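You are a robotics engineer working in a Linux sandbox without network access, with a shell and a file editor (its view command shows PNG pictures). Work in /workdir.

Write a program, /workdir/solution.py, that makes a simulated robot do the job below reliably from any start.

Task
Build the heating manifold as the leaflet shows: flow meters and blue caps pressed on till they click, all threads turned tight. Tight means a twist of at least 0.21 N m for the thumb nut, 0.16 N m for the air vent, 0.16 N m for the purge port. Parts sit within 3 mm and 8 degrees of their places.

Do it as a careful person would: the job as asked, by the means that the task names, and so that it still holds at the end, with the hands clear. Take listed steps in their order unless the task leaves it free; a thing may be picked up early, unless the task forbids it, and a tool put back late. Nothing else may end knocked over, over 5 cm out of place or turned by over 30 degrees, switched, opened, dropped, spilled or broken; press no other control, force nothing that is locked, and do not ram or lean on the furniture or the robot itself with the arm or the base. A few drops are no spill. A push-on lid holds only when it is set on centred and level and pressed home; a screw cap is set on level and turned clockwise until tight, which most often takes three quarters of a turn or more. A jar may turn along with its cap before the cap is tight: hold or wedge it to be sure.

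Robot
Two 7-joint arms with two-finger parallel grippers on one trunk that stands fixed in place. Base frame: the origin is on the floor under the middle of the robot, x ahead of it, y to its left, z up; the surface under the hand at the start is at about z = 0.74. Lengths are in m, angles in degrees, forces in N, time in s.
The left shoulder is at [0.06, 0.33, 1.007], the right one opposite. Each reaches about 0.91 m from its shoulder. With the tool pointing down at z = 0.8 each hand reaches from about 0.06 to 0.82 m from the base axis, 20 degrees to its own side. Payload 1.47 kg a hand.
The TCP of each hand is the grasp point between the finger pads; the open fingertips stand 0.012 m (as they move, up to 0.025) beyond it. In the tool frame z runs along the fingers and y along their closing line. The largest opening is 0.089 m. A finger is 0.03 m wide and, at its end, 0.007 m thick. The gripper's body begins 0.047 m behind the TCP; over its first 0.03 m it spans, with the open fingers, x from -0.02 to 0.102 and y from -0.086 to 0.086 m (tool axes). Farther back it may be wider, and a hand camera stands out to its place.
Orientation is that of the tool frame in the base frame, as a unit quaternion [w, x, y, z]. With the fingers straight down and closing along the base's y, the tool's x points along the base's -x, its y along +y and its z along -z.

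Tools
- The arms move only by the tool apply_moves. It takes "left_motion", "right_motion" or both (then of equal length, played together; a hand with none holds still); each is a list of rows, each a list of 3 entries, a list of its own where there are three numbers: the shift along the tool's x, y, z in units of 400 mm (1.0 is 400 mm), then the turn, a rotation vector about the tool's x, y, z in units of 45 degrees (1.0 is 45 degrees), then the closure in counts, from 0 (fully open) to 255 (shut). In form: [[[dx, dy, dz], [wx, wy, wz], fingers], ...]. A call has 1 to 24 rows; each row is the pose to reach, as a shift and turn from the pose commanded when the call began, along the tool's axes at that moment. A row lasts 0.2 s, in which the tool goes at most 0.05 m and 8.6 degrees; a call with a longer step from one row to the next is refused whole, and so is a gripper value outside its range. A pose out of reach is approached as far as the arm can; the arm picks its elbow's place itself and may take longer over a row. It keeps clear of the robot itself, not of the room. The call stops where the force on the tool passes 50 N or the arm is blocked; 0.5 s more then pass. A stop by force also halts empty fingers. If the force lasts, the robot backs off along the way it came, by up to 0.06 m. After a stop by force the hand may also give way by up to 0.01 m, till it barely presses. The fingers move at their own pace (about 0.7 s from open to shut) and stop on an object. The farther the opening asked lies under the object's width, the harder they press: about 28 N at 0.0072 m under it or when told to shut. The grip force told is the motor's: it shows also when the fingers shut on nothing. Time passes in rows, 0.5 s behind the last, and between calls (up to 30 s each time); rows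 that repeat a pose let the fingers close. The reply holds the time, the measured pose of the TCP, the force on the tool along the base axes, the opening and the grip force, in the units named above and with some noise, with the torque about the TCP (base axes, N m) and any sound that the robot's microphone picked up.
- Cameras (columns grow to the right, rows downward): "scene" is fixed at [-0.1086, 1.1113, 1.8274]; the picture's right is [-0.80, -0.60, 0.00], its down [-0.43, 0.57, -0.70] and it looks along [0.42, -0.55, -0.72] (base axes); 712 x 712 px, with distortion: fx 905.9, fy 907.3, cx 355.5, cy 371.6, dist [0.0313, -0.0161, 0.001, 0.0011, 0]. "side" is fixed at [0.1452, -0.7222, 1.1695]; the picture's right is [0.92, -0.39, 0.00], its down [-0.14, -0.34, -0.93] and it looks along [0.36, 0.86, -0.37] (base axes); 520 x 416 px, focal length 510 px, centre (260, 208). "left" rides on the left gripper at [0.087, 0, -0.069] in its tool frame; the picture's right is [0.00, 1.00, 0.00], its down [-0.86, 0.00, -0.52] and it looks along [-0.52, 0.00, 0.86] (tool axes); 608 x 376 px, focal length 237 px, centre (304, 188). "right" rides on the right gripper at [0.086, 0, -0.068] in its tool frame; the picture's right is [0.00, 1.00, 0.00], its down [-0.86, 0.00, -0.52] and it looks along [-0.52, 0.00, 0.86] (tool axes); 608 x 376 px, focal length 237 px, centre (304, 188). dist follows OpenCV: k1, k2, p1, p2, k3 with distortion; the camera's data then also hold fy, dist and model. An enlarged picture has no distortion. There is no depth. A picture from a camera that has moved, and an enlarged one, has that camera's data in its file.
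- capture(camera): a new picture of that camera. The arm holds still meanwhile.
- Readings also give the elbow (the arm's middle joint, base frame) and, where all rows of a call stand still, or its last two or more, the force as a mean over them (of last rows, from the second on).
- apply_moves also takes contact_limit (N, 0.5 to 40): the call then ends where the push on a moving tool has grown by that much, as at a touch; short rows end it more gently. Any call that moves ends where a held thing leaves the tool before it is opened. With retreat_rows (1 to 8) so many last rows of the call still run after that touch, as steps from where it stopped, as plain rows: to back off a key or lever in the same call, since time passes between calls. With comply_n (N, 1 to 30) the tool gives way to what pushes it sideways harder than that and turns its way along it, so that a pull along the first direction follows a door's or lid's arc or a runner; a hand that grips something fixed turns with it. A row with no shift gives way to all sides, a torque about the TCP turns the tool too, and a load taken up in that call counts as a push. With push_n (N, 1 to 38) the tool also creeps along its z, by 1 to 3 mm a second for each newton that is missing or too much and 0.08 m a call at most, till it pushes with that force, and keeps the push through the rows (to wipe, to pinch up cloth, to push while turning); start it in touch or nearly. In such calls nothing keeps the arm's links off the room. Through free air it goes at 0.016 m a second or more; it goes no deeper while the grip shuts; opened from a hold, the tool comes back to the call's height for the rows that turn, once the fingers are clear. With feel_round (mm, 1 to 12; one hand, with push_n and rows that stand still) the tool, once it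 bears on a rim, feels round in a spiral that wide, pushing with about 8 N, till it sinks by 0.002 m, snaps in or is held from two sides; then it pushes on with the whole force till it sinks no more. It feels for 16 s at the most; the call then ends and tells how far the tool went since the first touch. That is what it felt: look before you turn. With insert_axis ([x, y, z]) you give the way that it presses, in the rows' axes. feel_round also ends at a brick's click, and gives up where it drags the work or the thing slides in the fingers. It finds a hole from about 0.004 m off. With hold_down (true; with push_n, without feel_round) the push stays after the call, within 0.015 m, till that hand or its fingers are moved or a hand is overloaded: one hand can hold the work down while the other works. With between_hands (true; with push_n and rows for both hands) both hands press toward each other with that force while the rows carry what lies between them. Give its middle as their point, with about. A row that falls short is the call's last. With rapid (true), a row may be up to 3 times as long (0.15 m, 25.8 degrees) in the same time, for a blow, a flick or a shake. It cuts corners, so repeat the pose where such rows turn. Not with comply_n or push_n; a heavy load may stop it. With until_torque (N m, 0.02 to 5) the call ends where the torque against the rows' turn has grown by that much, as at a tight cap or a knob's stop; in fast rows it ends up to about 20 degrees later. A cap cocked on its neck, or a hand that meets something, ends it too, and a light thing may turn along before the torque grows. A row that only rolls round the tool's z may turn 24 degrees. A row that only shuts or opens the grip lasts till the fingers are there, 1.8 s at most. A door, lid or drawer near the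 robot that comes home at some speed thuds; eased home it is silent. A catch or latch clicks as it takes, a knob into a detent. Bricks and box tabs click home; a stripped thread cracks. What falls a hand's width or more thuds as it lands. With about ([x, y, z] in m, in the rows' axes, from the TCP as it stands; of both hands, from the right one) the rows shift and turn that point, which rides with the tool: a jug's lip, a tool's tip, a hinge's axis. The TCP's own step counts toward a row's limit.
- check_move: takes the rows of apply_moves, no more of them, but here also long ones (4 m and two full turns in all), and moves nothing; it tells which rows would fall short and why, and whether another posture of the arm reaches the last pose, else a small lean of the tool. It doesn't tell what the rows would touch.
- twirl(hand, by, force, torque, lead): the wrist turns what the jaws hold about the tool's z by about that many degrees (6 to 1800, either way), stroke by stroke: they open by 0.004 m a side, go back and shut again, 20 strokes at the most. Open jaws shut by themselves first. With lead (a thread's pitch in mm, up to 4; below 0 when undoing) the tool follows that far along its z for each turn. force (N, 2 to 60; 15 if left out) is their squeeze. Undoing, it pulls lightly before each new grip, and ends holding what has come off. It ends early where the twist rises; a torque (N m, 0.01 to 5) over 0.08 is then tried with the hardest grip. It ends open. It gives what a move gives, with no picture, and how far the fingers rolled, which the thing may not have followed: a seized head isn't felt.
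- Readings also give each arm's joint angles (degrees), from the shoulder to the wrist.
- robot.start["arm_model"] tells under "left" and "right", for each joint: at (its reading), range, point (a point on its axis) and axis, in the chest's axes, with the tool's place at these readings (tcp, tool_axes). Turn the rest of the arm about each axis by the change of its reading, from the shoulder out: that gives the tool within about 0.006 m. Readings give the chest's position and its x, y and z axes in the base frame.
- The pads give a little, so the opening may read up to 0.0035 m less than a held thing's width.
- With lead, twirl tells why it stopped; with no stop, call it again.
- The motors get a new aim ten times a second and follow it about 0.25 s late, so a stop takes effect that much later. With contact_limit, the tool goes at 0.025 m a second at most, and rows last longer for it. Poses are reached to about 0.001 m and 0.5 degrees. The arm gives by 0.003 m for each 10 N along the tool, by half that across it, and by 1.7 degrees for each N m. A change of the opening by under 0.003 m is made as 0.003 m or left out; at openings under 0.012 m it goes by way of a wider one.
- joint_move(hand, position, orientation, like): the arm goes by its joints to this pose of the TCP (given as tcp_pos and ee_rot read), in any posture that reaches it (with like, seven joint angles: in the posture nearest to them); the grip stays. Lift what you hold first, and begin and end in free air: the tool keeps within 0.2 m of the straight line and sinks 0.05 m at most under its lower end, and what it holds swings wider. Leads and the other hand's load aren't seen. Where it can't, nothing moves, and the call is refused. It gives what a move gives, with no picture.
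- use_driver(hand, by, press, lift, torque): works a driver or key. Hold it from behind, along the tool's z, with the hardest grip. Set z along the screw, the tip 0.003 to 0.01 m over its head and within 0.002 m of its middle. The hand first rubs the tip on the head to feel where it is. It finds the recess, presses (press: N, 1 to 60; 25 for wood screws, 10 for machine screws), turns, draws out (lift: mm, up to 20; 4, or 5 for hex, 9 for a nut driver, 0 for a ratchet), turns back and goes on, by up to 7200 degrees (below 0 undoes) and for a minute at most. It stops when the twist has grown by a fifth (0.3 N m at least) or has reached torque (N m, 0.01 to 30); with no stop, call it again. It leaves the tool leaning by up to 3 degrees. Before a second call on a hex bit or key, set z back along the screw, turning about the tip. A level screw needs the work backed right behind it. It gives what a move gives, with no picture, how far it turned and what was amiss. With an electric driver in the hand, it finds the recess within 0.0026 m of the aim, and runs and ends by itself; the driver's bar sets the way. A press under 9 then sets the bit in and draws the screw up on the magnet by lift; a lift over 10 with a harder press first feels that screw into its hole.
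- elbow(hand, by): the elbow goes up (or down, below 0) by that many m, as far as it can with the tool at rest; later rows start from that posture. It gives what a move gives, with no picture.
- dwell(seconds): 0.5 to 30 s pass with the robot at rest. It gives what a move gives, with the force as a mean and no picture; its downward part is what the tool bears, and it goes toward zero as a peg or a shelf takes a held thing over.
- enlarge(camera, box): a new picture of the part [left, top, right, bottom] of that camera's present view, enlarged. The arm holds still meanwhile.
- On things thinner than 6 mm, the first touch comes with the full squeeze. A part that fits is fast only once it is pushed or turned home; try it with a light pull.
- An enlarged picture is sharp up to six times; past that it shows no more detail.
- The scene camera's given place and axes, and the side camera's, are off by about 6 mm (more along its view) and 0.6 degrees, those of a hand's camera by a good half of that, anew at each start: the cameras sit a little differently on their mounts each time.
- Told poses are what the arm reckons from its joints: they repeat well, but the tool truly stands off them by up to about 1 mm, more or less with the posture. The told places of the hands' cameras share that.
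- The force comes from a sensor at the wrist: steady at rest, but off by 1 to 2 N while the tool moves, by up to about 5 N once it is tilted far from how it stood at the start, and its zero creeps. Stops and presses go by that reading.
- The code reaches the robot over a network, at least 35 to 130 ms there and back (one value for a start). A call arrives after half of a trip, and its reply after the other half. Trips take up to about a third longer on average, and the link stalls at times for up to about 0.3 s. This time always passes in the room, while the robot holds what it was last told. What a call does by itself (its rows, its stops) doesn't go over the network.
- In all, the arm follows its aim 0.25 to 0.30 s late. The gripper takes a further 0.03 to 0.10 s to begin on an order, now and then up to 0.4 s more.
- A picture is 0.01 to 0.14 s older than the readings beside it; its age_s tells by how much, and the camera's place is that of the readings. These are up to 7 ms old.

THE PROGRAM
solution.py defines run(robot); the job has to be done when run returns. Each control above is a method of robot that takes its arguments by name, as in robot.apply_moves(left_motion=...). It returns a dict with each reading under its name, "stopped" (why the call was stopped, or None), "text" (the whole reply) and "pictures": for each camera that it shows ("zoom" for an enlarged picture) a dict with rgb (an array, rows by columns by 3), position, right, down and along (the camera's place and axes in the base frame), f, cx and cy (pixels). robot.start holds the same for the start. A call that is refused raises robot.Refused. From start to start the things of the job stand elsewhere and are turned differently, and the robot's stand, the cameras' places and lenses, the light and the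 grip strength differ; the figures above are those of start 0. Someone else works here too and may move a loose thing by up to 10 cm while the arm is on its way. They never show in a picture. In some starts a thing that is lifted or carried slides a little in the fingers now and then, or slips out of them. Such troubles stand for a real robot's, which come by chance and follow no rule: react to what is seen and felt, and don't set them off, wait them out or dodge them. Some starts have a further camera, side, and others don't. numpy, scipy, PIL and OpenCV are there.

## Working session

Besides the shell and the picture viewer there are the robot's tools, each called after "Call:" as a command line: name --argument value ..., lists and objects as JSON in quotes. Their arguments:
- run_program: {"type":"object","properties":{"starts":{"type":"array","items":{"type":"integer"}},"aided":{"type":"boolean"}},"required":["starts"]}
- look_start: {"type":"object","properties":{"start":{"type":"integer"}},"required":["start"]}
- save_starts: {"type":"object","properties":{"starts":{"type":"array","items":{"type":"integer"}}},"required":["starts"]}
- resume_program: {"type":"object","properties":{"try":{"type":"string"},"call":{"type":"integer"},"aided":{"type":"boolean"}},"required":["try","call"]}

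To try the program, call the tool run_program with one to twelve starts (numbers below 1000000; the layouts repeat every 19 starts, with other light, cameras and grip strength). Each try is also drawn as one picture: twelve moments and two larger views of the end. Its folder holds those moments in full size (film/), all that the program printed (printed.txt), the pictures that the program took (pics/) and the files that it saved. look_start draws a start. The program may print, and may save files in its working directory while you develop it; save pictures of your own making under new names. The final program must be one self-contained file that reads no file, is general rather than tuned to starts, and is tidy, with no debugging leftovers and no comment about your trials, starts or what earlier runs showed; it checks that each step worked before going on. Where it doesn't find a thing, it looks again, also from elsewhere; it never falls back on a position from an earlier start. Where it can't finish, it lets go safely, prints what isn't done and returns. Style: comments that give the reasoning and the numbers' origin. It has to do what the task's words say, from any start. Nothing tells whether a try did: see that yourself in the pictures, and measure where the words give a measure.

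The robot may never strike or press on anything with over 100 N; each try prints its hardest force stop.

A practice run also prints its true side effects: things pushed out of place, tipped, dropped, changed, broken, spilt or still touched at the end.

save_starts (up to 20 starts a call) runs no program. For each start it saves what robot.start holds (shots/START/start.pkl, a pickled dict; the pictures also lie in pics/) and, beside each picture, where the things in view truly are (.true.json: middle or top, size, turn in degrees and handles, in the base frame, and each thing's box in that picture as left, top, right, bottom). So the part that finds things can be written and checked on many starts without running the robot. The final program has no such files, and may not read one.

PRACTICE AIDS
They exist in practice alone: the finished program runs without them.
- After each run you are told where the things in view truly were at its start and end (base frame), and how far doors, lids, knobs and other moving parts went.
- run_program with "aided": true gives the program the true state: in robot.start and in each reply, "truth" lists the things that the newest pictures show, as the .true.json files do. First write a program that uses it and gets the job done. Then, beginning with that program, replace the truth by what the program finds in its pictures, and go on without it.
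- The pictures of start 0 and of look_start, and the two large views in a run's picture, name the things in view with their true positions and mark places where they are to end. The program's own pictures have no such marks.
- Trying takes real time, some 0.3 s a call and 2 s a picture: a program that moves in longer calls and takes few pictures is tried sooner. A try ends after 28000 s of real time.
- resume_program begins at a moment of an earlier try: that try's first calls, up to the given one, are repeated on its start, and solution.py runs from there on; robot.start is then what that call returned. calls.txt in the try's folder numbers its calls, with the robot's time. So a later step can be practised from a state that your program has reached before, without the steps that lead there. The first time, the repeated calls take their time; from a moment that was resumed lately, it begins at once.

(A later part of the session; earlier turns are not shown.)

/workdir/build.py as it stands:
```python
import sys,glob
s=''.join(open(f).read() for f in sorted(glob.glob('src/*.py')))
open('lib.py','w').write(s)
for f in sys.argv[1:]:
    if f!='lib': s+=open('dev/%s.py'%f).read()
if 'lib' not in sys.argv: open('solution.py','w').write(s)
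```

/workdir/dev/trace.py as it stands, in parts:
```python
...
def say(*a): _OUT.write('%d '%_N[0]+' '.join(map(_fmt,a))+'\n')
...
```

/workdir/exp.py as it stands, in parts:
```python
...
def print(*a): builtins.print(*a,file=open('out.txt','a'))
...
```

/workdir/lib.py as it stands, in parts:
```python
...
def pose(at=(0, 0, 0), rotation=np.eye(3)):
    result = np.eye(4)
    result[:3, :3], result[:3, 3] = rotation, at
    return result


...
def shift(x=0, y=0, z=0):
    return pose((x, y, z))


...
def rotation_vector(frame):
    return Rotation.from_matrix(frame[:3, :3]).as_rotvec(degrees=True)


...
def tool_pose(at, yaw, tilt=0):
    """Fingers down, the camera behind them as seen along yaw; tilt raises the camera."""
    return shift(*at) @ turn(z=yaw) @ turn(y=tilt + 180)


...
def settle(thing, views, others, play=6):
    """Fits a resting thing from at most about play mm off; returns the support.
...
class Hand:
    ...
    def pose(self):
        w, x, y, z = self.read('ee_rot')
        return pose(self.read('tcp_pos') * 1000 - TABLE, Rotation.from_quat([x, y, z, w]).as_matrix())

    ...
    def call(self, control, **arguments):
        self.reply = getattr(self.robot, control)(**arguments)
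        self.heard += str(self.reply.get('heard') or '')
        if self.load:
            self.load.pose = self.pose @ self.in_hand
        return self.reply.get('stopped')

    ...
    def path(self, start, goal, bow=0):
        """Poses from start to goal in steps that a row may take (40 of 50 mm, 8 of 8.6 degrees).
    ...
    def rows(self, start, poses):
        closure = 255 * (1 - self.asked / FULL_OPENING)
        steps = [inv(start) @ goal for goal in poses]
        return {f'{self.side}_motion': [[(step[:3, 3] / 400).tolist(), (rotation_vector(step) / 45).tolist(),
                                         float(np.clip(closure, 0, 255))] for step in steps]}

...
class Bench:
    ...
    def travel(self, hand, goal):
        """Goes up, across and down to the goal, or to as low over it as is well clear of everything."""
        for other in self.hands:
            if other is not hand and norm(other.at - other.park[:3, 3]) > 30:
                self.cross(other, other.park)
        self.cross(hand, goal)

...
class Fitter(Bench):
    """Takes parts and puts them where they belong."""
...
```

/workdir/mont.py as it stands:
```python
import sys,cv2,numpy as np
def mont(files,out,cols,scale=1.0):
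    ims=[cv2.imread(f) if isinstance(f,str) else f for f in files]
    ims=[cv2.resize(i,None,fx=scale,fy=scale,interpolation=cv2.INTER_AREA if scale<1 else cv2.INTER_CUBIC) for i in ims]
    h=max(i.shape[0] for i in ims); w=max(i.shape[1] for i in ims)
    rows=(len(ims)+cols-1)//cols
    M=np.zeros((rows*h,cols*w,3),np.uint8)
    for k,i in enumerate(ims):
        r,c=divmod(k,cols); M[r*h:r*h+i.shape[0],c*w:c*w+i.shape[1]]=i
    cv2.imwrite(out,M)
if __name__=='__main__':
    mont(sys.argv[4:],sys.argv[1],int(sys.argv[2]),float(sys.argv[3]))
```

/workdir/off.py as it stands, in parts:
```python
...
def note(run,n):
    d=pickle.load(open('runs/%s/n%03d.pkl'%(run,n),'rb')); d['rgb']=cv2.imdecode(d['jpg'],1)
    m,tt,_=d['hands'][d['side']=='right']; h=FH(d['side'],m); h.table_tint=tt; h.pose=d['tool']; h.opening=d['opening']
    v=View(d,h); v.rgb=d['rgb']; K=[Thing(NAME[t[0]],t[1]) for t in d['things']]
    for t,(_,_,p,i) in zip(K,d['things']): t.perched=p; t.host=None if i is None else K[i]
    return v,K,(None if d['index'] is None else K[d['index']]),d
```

Call:
run_program --starts '[0,1,2,4,5,6]'

```text
start 0: the program ran to its end; ended at 234 s after 162 calls; force stops 0; side effects: none; picture: runs/022_start0/film.png
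truly, at the start (base frame, m): back plate middle [0.452, 0.273, 0.777], turned -90.0 degrees; supply bar middle [0.451, 0.473, 0.764], turned 0.0 degrees; return bar middle [0.49, 0.0, 0.764], turned -1.0 degrees; clamp strap middle [0.322, 0.348, 0.745], turned -7.0 degrees; clamp strap middle [0.312, 0.21, 0.745], turned -9.0 degrees; lock ring middle [0.297, 0.681, 0.746], turned 53.0 degrees; valve insert middle [0.298, -0.233, 0.754], turned 32.0 degrees; lock ring middle [0.33, 0.738, 0.746], turned 57.0 degrees; valve insert middle [0.317, 0.072, 0.754], turned 54.0 degrees; lock ring middle [0.491, 0.655, 0.746], turned -175.0 degrees; valve insert middle [0.421, 0.087, 0.754], turned 44.0 degrees; thumb nut middle [0.607, 0.14, 0.747], turned 133.0 degrees; thumb nut middle [0.673, -0.105, 0.747], turned 84.0 degrees; flow meter middle [0.672, 0.62, 0.749], turned 134.0 degrees; valve cap middle [0.464, -0.289, 0.756], turned 177.0 degrees; flow meter middle [0.369, 0.663, 0.749], turned -164.0 degrees
truly, at the end (base frame, m): back plate middle [0.452, 0.273, 0.777], turned -90.0 degrees; supply bar middle [0.451, 0.473, 0.764], turned 0.0 degrees; return bar middle [0.49, 0.0, 0.764], turned -1.0 degrees; clamp strap middle [0.322, 0.348, 0.745], turned -7.0 degrees; clamp strap middle [0.312, 0.21, 0.745], turned -9.0 degrees; lock ring middle [0.296, 0.681, 0.746], turned 53.0 degrees; valve insert middle [0.298, -0.233, 0.754], turned 32.0 degrees; lock ring middle [0.33, 0.738, 0.746], turned 57.0 degrees; valve insert middle [0.317, 0.072, 0.754], turned 54.0 degrees; lock ring middle [0.491, 0.655, 0.746], turned -175.0 degrees; valve insert middle [0.421, 0.087, 0.754], turned 44.0 degrees; thumb nut middle [0.607, 0.14, 0.747], turned 133.0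 degrees; thumb nut middle [0.673, -0.105, 0.747], turned 84.0 degrees; flow meter middle [0.672, 0.62, 0.749], turned 134.0 degrees; valve cap middle [0.463, -0.29, 0.756], turned 177.0 degrees; flow meter middle [0.369, 0.663, 0.749], turned -164.0 degrees

start 1: the program ran to its end; ended at 233 s after 166 calls; force stops 0; side effects: none; picture: runs/022_start1/film.png
truly, at the start (base frame, m): back plate middle [0.404, 0.171, 0.777], turned -94.0 degrees; supply bar middle [0.456, 0.397, 0.764], turned 0.0 degrees; return bar middle [0.398, -0.053, 0.764], turned 4.0 degrees; clamp strap middle [0.245, 0.327, 0.745], turned 167.0 degrees; clamp strap middle [0.254, 0.145, 0.745], turned -14.0 degrees; lock ring middle [0.632, 0.629, 0.746], turned -114.0 degrees; valve insert middle [0.506, -0.222, 0.754], turned 6.0 degrees; lock ring middle [0.232, 0.464, 0.746], turned -172.0 degrees; valve insert middle [0.595, 0.101, 0.754], turned -151.0 degrees; lock ring middle [0.399, 0.595, 0.746], turned -47.0 degrees; valve insert middle [0.262, -0.206, 0.754], turned 130.0 degrees; thumb nut middle [0.567, 0.181, 0.747], turned 62.0 degrees; thumb nut middle [0.565, 0.293, 0.747], turned -155.0 degrees; flow meter middle [0.646, 0.488, 0.749], turned -140.0 degrees; valve cap middle [0.579, -0.139, 0.756], turned -165.0 degrees; flow meter middle [0.285, 0.634, 0.749], turned -85.0 degrees
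truly, at the end (base frame, m): back plate middle [0.404, 0.171, 0.777], turned -94.0 degrees; supply bar middle [0.456, 0.397, 0.764], turned 0.0 degrees; return bar middle [0.398, -0.053, 0.764], turned 4.0 degrees; clamp strap middle [0.245, 0.327, 0.745], turned 167.0 degrees; clamp strap middle [0.254, 0.145, 0.745], turned -14.0 degrees; lock ring middle [0.632, 0.629, 0.746], turned -114.0 degrees; valve insert middle [0.506, -0.222, 0.754], turned 6.0 degrees; lock ring middle [0.232, 0.464, 0.746], turned -172.0 degrees; valve insert middle [0.595, 0.101, 0.754], turned -151.0 degrees; lock ring middle [0.399, 0.595, 0.746], turned -47.0 degrees; valve insert middle [0.262, -0.206, 0.754], turned 130.0 degrees; thumb nut middle [0.567, 0.181, 0.747], turned 62.0 degrees; thumb nut middle [0.613, 0.333, 0.747], turned -155.0 degrees; flow meter middle [0.646, 0.488, 0.749], turned -140.0 degrees; valve cap middle [0.579, -0.139, 0.756], turned -165.0 degrees; flow meter middle [0.285, 0.634, 0.749], turned -85.0 degrees

start 2: the program ran to its end; ended at 240 s after 164 calls; force stops 0; side effects: none; picture: runs/022_start2/film.png
truly, at the start (base frame, m): back plate middle [0.48, 0.091, 0.777], turned -90.0 degrees; supply bar middle [0.451, 0.323, 0.764], turned 0.0 degrees; return bar middle [0.441, -0.145, 0.764], turned -8.0 degrees; clamp strap middle [0.337, 0.205, 0.745], turned 146.0 degrees; clamp strap middle [0.317, 0.066, 0.745], turned 162.0 degrees; lock ring middle [0.423, 0.544, 0.746], turned -87.0 degrees; valve insert middle [0.676, -0.275, 0.754], turned 101.0 degrees; lock ring middle [0.438, 0.622, 0.746], turned 123.0 degrees; valve insert middle [0.295, -0.029, 0.754], turned -171.0 degrees; lock ring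 middle [0.374, 0.508, 0.746], turned 117.0 degrees; valve insert middle [0.385, -0.373, 0.754], turned -40.0 degrees; thumb nut middle [0.602, 0.121, 0.747], turned -162.0 degrees; thumb nut middle [0.646, -0.193, 0.747], turned 150.0 degrees; flow meter middle [0.464, 0.482, 0.749], turned -28.0 degrees; valve cap middle [0.287, -0.36, 0.756], turned -71.0 degrees; flow meter middle [0.592, 0.393, 0.749], turned -1.0 degrees
truly, at the end (base frame, m): back plate middle [0.48, 0.091, 0.777], turned -90.0 degrees; supply bar middle [0.451, 0.323, 0.764], turned 0.0 degrees; return bar middle [0.441, -0.145, 0.764], turned -8.0 degrees; clamp strap middle [0.337, 0.205, 0.745], turned 146.0 degrees; clamp strap middle [0.317, 0.066, 0.745], turned 162.0 degrees; lock ring middle [0.423, 0.544, 0.746], turned -87.0 degrees; valve insert middle [0.676, -0.275, 0.754], turned 101.0 degrees; lock ring middle [0.436, 0.621, 0.746], turned 123.0 degrees; valve insert middle [0.295, -0.029, 0.754], turned -171.0 degrees; lock ring middle [0.374, 0.508, 0.746], turned 117.0 degrees; valve insert middle [0.385, -0.373, 0.754], turned -40.0 degrees; thumb nut middle [0.602, 0.121, 0.747], turned -162.0 degrees; thumb nut middle [0.646, -0.193, 0.747], turned 150.0 degrees; flow meter middle [0.464, 0.482, 0.749], turned -28.0 degrees; valve cap middle [0.287, -0.36, 0.756], turned -71.0 degrees; flow meter middle [0.592, 0.393, 0.749], turned -1.0 degrees

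start 4: the program ran to its end; ended at 233 s after 166 calls; force stops 0; side effects: none; picture: runs/022_start4/film.png
truly, at the start (base frame, m): back plate middle [0.515, 0.195, 0.777], turned -90.0 degrees; supply bar middle [0.483, 0.408, 0.764], turned -4.0 degrees; return bar middle [0.549, -0.035, 0.764], turned -2.0 degrees; clamp strap middle [0.361, 0.287, 0.745], turned 35.0 degrees; clamp strap middle [0.395, 0.078, 0.745], turned 5.0 degrees; lock ring middle [0.548, 0.622, 0.746], turned 109.0 degrees; valve insert middle [0.358, -0.073, 0.754], turned -151.0 degrees; lock ring middle [0.419, 0.588, 0.746], turned 59.0 degrees; valve insert middle [0.472, -0.213, 0.754], turned 68.0 degrees; lock ring middle [0.571, 0.711, 0.746], turned -33.0 degrees; valve insert middle [0.694, 0.153, 0.754], turned 53.0 degrees; thumb nut middle [0.646, 0.52, 0.747], turned 9.0 degrees; thumb nut middle [0.657, 0.205, 0.747], turned -76.0 degrees; flow meter middle [0.321, 0.54, 0.749], turned 123.0 degrees; valve cap middle [0.669, -0.111, 0.756], turned -41.0 degrees; flow meter middle [0.577, 0.477, 0.749], turned -6.0 degrees
truly, at the end (base frame, m): back plate middle [0.515, 0.195, 0.777], turned -90.0 degrees; supply bar middle [0.483, 0.408, 0.764], turned -4.0 degrees; return bar middle [0.549, -0.035, 0.764], turned -2.0 degrees; clamp strap middle [0.361, 0.287, 0.745], turned 35.0 degrees; clamp strap middle [0.395, 0.078, 0.745], turned 5.0 degrees; lock ring middle [0.546, 0.621, 0.746], turned 109.0 degrees; valve insert middle [0.358, -0.073, 0.754], turned -151.0 degrees; lock ring middle [0.419, 0.588, 0.746], turned 59.0 degrees; valve insert middle [0.472, -0.213, 0.754], turned 68.0 degrees; lock ring middle [0.571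, 0.711, 0.746], turned -33.0 degrees; valve insert middle [0.694, 0.153, 0.754], turned 53.0 degrees; thumb nut middle [0.646, 0.52, 0.747], turned 9.0 degrees; thumb nut middle [0.657, 0.205, 0.747], turned -76.0 degrees; flow meter middle [0.321, 0.54, 0.749], turned 123.0 degrees; valve cap middle [0.669, -0.111, 0.756], turned -41.0 degrees; flow meter middle [0.577, 0.477, 0.749], turned -6.0 degrees

start 5: the program ran to its end; ended at 228 s after 164 calls; force stops 0; side effects: none; picture: runs/022_start5/film.png
truly, at the start (base frame, m): back plate middle [0.474, 0.241, 0.777], turned -91.0 degrees; supply bar middle [0.513, 0.487, 0.764], turned 179.0 degrees; return bar middle [0.428, 0.008, 0.764], turned 5.0 degrees; clamp strap middle [0.324, 0.306, 0.745], turned -41.0 degrees; clamp strap middle [0.335, 0.135, 0.745], turned -33.0 degrees; lock ring middle [0.443, 0.425, 0.746], turned -4.0 degrees; valve insert middle [0.401, -0.184, 0.754], turned 12.0 degrees; lock ring middle [0.373, 0.747, 0.746], turned -24.0 degrees; valve insert middle [0.617, 0.157, 0.754], turned -98.0 degrees; lock ring middle [0.553, 0.679, 0.746], turned 173.0 degrees; valve insert middle [0.358, -0.254, 0.754], turned -174.0 degrees; thumb nut middle [0.622, 0.363, 0.747], turned 5.0 degrees; thumb nut middle [0.648, 0.201, 0.747], turned 174.0 degrees; flow meter middle [0.533, 0.782, 0.749], turned -173.0 degrees; valve cap middle [0.624, -0.03, 0.756], turned -168.0 degrees; flow meter middle [0.387, 0.669, 0.749], turned 29.0 degrees
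truly, at the end (base frame, m): back plate middle [0.474, 0.241, 0.777], turned -91.0 degrees; supply bar middle [0.513, 0.487, 0.764], turned 179.0 degrees; return bar middle [0.428, 0.008, 0.764], turned 5.0 degrees; clamp strap middle [0.324, 0.306, 0.745], turned -41.0 degrees; clamp strap middle [0.335, 0.135, 0.745], turned -33.0 degrees; lock ring middle [0.443, 0.425, 0.746], turned -4.0 degrees; valve insert middle [0.401, -0.184, 0.754], turned 12.0 degrees; lock ring middle [0.373, 0.746, 0.746], turned -24.0 degrees; valve insert middle [0.617, 0.157, 0.754], turned -98.0 degrees; lock ring middle [0.553, 0.679, 0.746], turned 173.0 degrees; valve insert middle [0.358, -0.254, 0.754], turned -174.0 degrees; thumb nut middle [0.622, 0.363, 0.747], turned 5.0 degrees; thumb nut middle [0.648, 0.201, 0.747], turned 174.0 degrees; flow meter middle [0.533, 0.782, 0.749], turned -173.0 degrees; valve cap middle [0.624, -0.03, 0.756], turned -168.0 degrees; flow meter middle [0.387, 0.669, 0.749], turned 29.0 degrees

start 6: the program ran to its end; ended at 241 s after 166 calls; force stops 0; side effects: none; picture: runs/022_start6/film.png
truly, at the start (base frame, m): back plate middle [0.445, 0.197, 0.777], turned -96.0 degrees; supply bar middle [0.444, 0.422, 0.764], turned 0.0 degrees; return bar middle [0.465, -0.032, 0.764], turned 1.0 degrees; clamp strap middle [0.305, 0.285, 0.745], turned -17.0 degrees; clamp strap middle [0.3, 0.122, 0.745], turned -2.0 degrees; lock ring middle [0.506, 0.756, 0.746], turned -64.0 degrees; valve insert middle [0.39, -0.089, 0.754], turned -101.0 degrees; lock ring middle [0.691, 0.63, 0.746], turned 28.0 degrees; valve insert middle [0.629, -0.233, 0.754], turned 137.0 degrees; lock ring middle [0.587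, 0.3, 0.746], turned -157.0 degrees; valve insert middle [0.286, 0.031, 0.754], turned 50.0 degrees; thumb nut middle [0.635, 0.035, 0.747], turned -153.0 degrees; thumb nut middle [0.61, 0.233, 0.747], turned 132.0 degrees; flow meter middle [0.291, 0.519, 0.749], turned 82.0 degrees; valve cap middle [0.38, -0.214, 0.756], turned 112.0 degrees; flow meter middle [0.628, 0.608, 0.749], turned -47.0 degrees
truly, at the end (base frame, m): back plate middle [0.445, 0.197, 0.777], turned -96.0 degrees; supply bar middle [0.444, 0.422, 0.764], turned 0.0 degrees; return bar middle [0.465, -0.032, 0.764], turned 1.0 degrees; clamp strap middle [0.305, 0.285, 0.745], turned -17.0 degrees; clamp strap middle [0.3, 0.122, 0.745], turned -2.0 degrees; lock ring middle [0.506, 0.756, 0.746], turned -64.0 degrees; valve insert middle [0.39, -0.089, 0.754], turned -101.0 degrees; lock ring middle [0.691, 0.63, 0.746], turned 28.0 degrees; valve insert middle [0.629, -0.233, 0.754], turned 137.0 degrees; lock ring middle [0.585, 0.301, 0.746], turned -158.0 degrees; valve insert middle [0.286, 0.031, 0.754], turned 50.0 degrees; thumb nut middle [0.635, 0.035, 0.747], turned -153.0 degrees; thumb nut middle [0.61, 0.233, 0.747], turned 132.0 degrees; flow meter middle [0.291, 0.519, 0.749], turned 82.0 degrees; valve cap middle [0.38, -0.214, 0.756], turned 112.0 degrees; flow meter middle [0.628, 0.608, 0.749], turned -47.0 degrees
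```

```bash
cd /workdir && cat > t26.py <<'E'
from off import *
for run in sorted(os.path.basename(p) for p in glob.glob('runs/022_*')):
    D={}
    for n in range(1,25):
        if not os.path.exists('runs/%s/n%03d.pkl'%(run,n)): break
        v,K,t,d=note(run,n); s=settle(t,[v],K,1.5)
        D.setdefault((v.hand.side,t.kind.name),[]).append((round((v.tool[2,3]-t.kind.high[2])/30),t.pose[:2,3],v.tool[:2,:2],s))
    for k,L in D.items():
        out=[]
        for z in sorted({l[0] for l in L}):
            S=[l for l in L if l[0]==z]; A=np.vstack([np.c_[np.eye(2),l[2]] for l in S]); y=np.concatenate([l[1] for l in S])
            x=np.linalg.lstsq(A,y,rcond=None)[0]; out.append('%s bias %s r%.2f'%(x[:2].round(1),x[2:],(A@x-y).std()))
        print(run,k,*out)
E
python3 t26.py; grep -h -E "touch|SHORT|Trou" runs/022_*/out.txt; grep bias runs/022_start1/out.txt | head -12
```

```text
022_start0 ('left', 'lock ring') [296.8 680.9] bias [0.06 0.03] r0.15 [296.9 680.9] bias [0.16 0.09] r0.09 [296.8 680.9] bias [0.5  0.15] r0.11
022_start0 ('right', 'valve cap') [ 463.8 -289.4] bias [-0.67 -0.07] r0.16 [ 463.8 -289.3] bias [-0.53 -0.07] r0.13 [ 464.  -289.1] bias [-0.22 -0.34] r0.11
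022_start1 ('left', 'thumb nut') [564.9 294.2] bias [0.44 0.14] r0.36 [565.  293.8] bias [-0.28 -0.37] r0.76 [565.3 294. ] bias [ 0.04 -0.02] r0.33
022_start1 ('right', 'valve cap') [ 443.4 -220.2] bias [-1.04 -0.11] r0.08 [ 443.3 -220.2] bias [-0.78 -0.07] r0.11 [ 443.3 -220.3] bias [-0.95 -0.13] r0.15
022_start2 ('left', 'lock ring') [437.7 621.8] bias [-0.47 -0.01] r0.13 [437.6 621.8] bias [-0.36  0.1 ] r0.15 [437.6 621.8] bias [-0.    0.07] r0.15
022_start2 ('right', 'valve cap') [ 614.3 -329.5] bias [-0.31 -0.15] r0.08 [ 614.4 -329.6] bias [-0.46 -0.14] r0.13 [ 614.3 -329.8] bias [-0.47 -0.34] r0.11
022_start4 ('left', 'lock ring') [548.4 622.2] bias [-0.32 -0.18] r0.18 [548.3 622.1] bias [-0.32  0.12] r0.09 [548.4 622.2] bias [-0.05  0.18] r0.19
022_start4 ('right', 'valve cap') [ 456.3 -350.2] bias [-0.89 -0.03] r0.10 [ 456.3 -350.1] bias [-0.59 -0.2 ] r0.11 [ 456.3 -349.9] bias [-0.22 -0.17] r0.21
022_start5 ('left', 'lock ring') [373.8 746.1] bias [-1.14 -0.04] r0.19 [373.8 746.2] bias [-0.9   0.19] r0.17 [373.5 746.1] bias [-0.8   0.37] r0.15
022_start5 ('right', 'valve cap') [ 412.3 -283.3] bias [-0.84 -0.08] r0.09 [ 412.2 -283.2] bias [-0.52 -0.07] r0.15 [ 412.1 -283.3] bias [-0.08 -0.24] r0.14
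022_start6 ('left', 'lock ring') [587.3 299.6] bias [-0.9   0.07] r0.19 [587.4 299.5] bias [-1.05  0.01] r0.12 [587.3 299.7] bias [-1.15  0.17] r0.12
022_start6 ('right', 'valve cap') [ 575.4 -341.3] bias [-1.03 -0.07] r0.09 [ 575.5 -341.2] bias [-1.09 -0.23] r0.06 [ 575.6 -341.4] bias [-1.21 -0.28] r0.15
95 touch left lock ring (-0.72 2.26) (-0.72 4.82) (-0.72 6.99)
101 touch left lock ring (-0.82 2.13) (-0.82 3.92) (-0.82 6.24)
154 touch right valve cap (-0.12 1.86) (-0.12 3.88) (-0.22 6.16)
160 touch right valve cap (-0.02 1.65) (-0.02 3.74) (-0.12 6.03)
98 touch left thumb nut (-5.27 0.08) (-6.17 -0.13) (-7.07 -0.29)
104 touch left thumb nut (-5.77 0.14) (-6.67 0.13) (-7.67 0.11)
158 touch right valve cap (-0.02 2.28) (-0.02 5.20) (-0.12 7.72)
164 touch right valve cap (-0.02 1.97) (-0.02 4.87) (0.08 7.14)
96 touch left lock ring (-0.32 2.13) (-0.32 4.75) (-0.32 6.69)
102 touch left lock ring (-0.32 2.13) (-0.32 4.64) (-0.32 6.55)
156 touch right valve cap (-0.22 1.63) (-0.32 3.98) (-0.32 5.62)
162 touch right valve cap (-0.52 1.55) (-0.62 3.19) (-0.62 4.88)
99 touch left lock ring (-0.22 1.67) (-0.22 4.04) (-0.22 5.62)
105 touch left lock ring (-0.32 1.71) (-0.32 4.16) (-0.32 4.92)
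158 touch right valve cap (-0.02 1.83) (-0.02 4.85) (-0.12 7.29)
164 touch right valve cap (0.08 2.02) (0.08 4.85) (-0.02 7.06)
97 touch left lock ring (0.48 1.82) (0.38 4.37) (0.38 6.13)
103 touch left lock ring (0.68 1.88) (0.68 4.13) (0.68 6.22)
156 touch right valve cap (-0.12 2.27) (-0.12 5.34) (-0.22 8.04)
162 touch right valve cap (-0.12 2.14) (-0.12 5.31) (-0.22 7.94)
98 touch left lock ring (0.28 1.83) (0.28 3.84) (0.28 5.49)
104 touch left lock ring (0.28 1.54) (0.28 4.33) (0.28 6.26)
158 touch right valve cap (-0.02 1.53) (-0.12 4.19) (-0.12 6.27)
164 touch right valve cap (-0.02 1.68) (-0.12 3.56) (-0.12 5.42)
52 bias nut n001 170 -135 0.86 [-0.3  0.5 -0. ]
55 bias nut n002 80 -135 0.86 [-0.6  0.2  0. ]
58 bias nut n003 28 -135 0.25 [-0.2  0.8  0. ]
62 bias nut n004 28 -45 0.27 [-0.3  0.3  0. ]
65 bias nut n005 80 -45 0.19 [-1.1 -0.6  0. ]
68 bias nut n006 170 -45 0.13 [-0.3 -0.   0. ]
72 bias nut n007 170 45 0.12 [ 0.6  0.3 -0. ]
75 bias nut n008 80 45 0.18 [-0.2  0.6  0. ]
78 bias nut n009 28 45 0.27 [ 0.7 -0.1  0. ]
83 bias nut n010 28 135 0.27 [ 1.4 -0.2  0. ]
86 bias nut n011 80 135 0.19 [ 0.6 -1.   0. ]
89 bias nut n012 170 135 0.14 [ 0.3 -0.2  0. ]
```

```bash
cd /workdir
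cat > dev/quant.py <<'E'

def _run(robot):
    np.set_printoptions(precision=2)
    B=Fitter(robot); h=B.hands[0]; B.travel(h,tool_pose((450,250,200),160)); rng=np.random.default_rng(0)
    def go(d,n=2,**k): h.call('apply_moves',**h.rows(h.pose,[shift(*d)@h.pose]*n),**k)
    for ax in range(3):
        p=h.at; L=[]
        for i in range(14): go(np.eye(3)[ax]*.25); L.append(h.at-p)
        say('axis',ax,np.array(L).T)
    p=h.at; c=np.zeros(3)
    for i in range(14):
        d=np.r_[rng.uniform(-.6,.6,2),10*(-1)**i]; c+=d; go(d); say('jump',c,h.at-p-c)
    p=h.at; c=np.zeros(3)
    for i in range(8):
        d=np.r_[0,0,10*(-1)**i]; c+=d; go(d,**({'contact_limit':3} if i>3 else {})); say('vert',c,h.at-p-c,rotation_vector(h.pose@inv(tool_pose((0,0,0),160))))
    say(h.reply['text'][:900])
E
python3 build.py trace quant
```

```text
(no output)
```

Call:
run_program --starts '[0]'

```text
start 0: the program ran to its end; ended at 82 s after 69 calls; force stops 0; side effects: none; picture: runs/023_start0/film.png
truly, at the start (base frame, m): back plate middle [0.452, 0.273, 0.777], turned -90.0 degrees; supply bar middle [0.451, 0.473, 0.764], turned 0.0 degrees; return bar middle [0.49, 0.0, 0.764], turned -1.0 degrees; clamp strap middle [0.322, 0.348, 0.745], turned -7.0 degrees; clamp strap middle [0.312, 0.21, 0.745], turned -9.0 degrees; lock ring middle [0.297, 0.681, 0.746], turned 53.0 degrees; valve insert middle [0.298, -0.233, 0.754], turned 32.0 degrees; lock ring middle [0.33, 0.738, 0.746], turned 57.0 degrees; valve insert middle [0.317, 0.072, 0.754], turned 54.0 degrees; lock ring middle [0.491, 0.655, 0.746], turned -175.0 degrees; valve insert middle [0.421, 0.087, 0.754], turned 44.0 degrees; thumb nut middle [0.607, 0.14, 0.747], turned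 133.0 degrees; thumb nut middle [0.673, -0.105, 0.747], turned 84.0 degrees; flow meter middle [0.672, 0.62, 0.749], turned 134.0 degrees; valve cap middle [0.464, -0.289, 0.756], turned 177.0 degrees; flow meter middle [0.369, 0.663, 0.749], turned -164.0 degrees
truly, at the end (base frame, m): back plate middle [0.452, 0.273, 0.777], turned -90.0 degrees; supply bar middle [0.451, 0.473, 0.764], turned 0.0 degrees; return bar middle [0.49, 0.0, 0.764], turned -1.0 degrees; clamp strap middle [0.322, 0.348, 0.745], turned -7.0 degrees; clamp strap middle [0.312, 0.21, 0.745], turned -9.0 degrees; lock ring middle [0.297, 0.681, 0.746], turned 53.0 degrees; valve insert middle [0.298, -0.233, 0.754], turned 32.0 degrees; lock ring middle [0.33, 0.738, 0.746], turned 57.0 degrees; valve insert middle [0.317, 0.072, 0.754], turned 54.0 degrees; lock ring middle [0.491, 0.655, 0.746], turned -175.0 degrees; valve insert middle [0.421, 0.087, 0.754], turned 44.0 degrees; thumb nut middle [0.607, 0.14, 0.747], turned 133.0 degrees; thumb nut middle [0.673, -0.105, 0.747], turned 84.0 degrees; flow meter middle [0.672, 0.62, 0.749], turned 134.0 degrees; valve cap middle [0.464, -0.289, 0.756], turned 177.0 degrees; flow meter middle [0.369, 0.663, 0.749], turned -164.0 degrees
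```

```bash
cd /workdir && cat runs/023_start0/out.txt
```

```text
19 axis 0 [[-0.1 -0.1  0.6  0.5  0.5  0.5  0.5  0.5  2.   1.9  1.9  1.9  1.9  2.8]
 [ 0.   0.   0.7  0.6  0.6  0.6  0.6  0.6  0.4  0.4  0.4  0.4  0.4  1.3]
 [-0.1 -0.1  0.1  0.   0.   0.   0.   0.  -0.1 -0.1 -0.1 -0.2 -0.2 -0.2]]
33 axis 1 [[-0.1 -0.1 -0.1 -0.1 -0.6 -0.5 -0.5 -0.5 -0.3 -0.4 -0.4 -0.4 -0.4 -0.9]
 [-0.1 -0.1 -0.1 -0.1  0.6  0.5  0.5  0.5  1.9  1.8  1.8  1.8  1.8  2.4]
 [ 0.1  0.   0.   0.   0.2  0.2  0.2  0.2  0.3  0.3  0.3  0.3  0.3  0.1]]
47 axis 2 [[ 0.   0.   0.   0.   0.  -0.1  0.   0.  -0.1  0.  -0.1 -0.1 -0.1 -0.1]
 [ 0.   0.   0.   0.   0.   0.   0.   0.   0.   0.   0.   0.   0.   0. ]
 [ 0.   0.   0.   0.   1.2  1.1  1.1  1.1  1.1  2.1  2.   2.   2.   2. ]]
48 jump [ 0.16 -0.28 10.  ] [0.44 0.28 0.4 ]
49 jump [-0.39 -0.86  0.  ] [0.59 0.06 0.3 ]
50 jump [-0.01 -0.36 10.  ] [0.41 0.56 0.3 ]
51 jump [ 0.12 -0.09  0.  ] [0.28 0.09 0.4 ]
52 jump [ 0.17  0.44 10.  ] [0.33 0.26 0.3 ]
53 jump [ 0.55 -0.16  0.  ] [ 0.85 -0.14  0.9 ]
54 jump [ 0.98 -0.72 10.  ] [0.52 0.02 0.4 ]
55 jump [ 1.25 -1.11  0.  ] [0.75 0.51 0.7 ]
56 jump [ 1.69 -1.06 10.  ] [0.31 0.36 0.8 ]
57 jump [ 1.45 -1.15  0.  ] [-0.05  0.35 -0.1 ]
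58 jump [ 0.88 -1.6  10.  ] [0.32 0.3  0.6 ]
59 jump [ 1.09 -1.43  0.  ] [0.41 0.03 0.2 ]
60 jump [ 1.23 -1.57 10.  ] [ 1.07 -0.03  0.3 ]
61 jump [ 1.82 -0.99  0.  ] [0.38 0.39 0.7 ]
62 vert [ 0.  0. 10.] [-0.1 -0.2  0.2] [-0.02 -0.11 -0.15]
63 vert [0. 0. 0.] [ 0.  -0.1 -0.1] [-0.   -0.   -0.15]
64 vert [ 0.  0. 10.] [ 0.  -0.9 -0.2] [-0.02 -0.11 -0.15]
65 vert [0. 0. 0.] [-0.3 -0.5  0.3] [-0.   -0.   -0.15]
66 vert [ 0.  0. 10.] [ 0.1 -0.5 -0.4] [-0.02 -0.11 -0.15]
67 vert [0. 0. 0.] [ 0.  -0.3  0. ] [-0.   -0.   -0.15]
68 vert [ 0.  0. 10.] [ 0.  -0.3 -0.3] [-0.02 -0.11 -0.15]
69 vert [0. 0. 0.] [-0.3 -0.5 -0.6] [-0.   -0.   -0.15]
69 time: 82.3
left_tcp_pos: [0.4542, 0.252, 0.9424]
left_ee_rot: [0.0, 0.985, -0.175, 0.0]
left_contact_force: [0.4, -0.2, -0.1]
left_torque: [0.04, 0.06, 0.01]
left_opening: 0.0889
left_grasp_force: 0.0
left_joint angles: [12.3, -11.3, -1.1, 133.2, -0.2, 58.1, -8.8]
left_elbow: [0.055, 0.3321, 1.3051]
right_tcp_pos: [0.2801, -0.4201, 1.0403]
right_ee_rot: [-0.001, 1.0, 0.001, 0.002]
right_contact_force: [-0.2, -0.2, 0.0]
right_torque: [0.02, -0.04, 0.01]
right_opening: 0.0889
right_grasp_force: 0.0
right_joint angles: [-6.2, -50.1, -10.6, 143.7, -8.0, 85.8, -12.5]
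right_elbow: [-0.131, -0.3188, 1.2351]
left joints allow a turn about the tool's z of: [170.0, -190.0]
chest position: [-0.0001, -0.0002, 1.007]
chest axes: [[1.0, 0.0, 0.0], [0.0, 1.0, 0.0], [0.0, 0.0, 1.0]]
69 end, cpu 0.66
```

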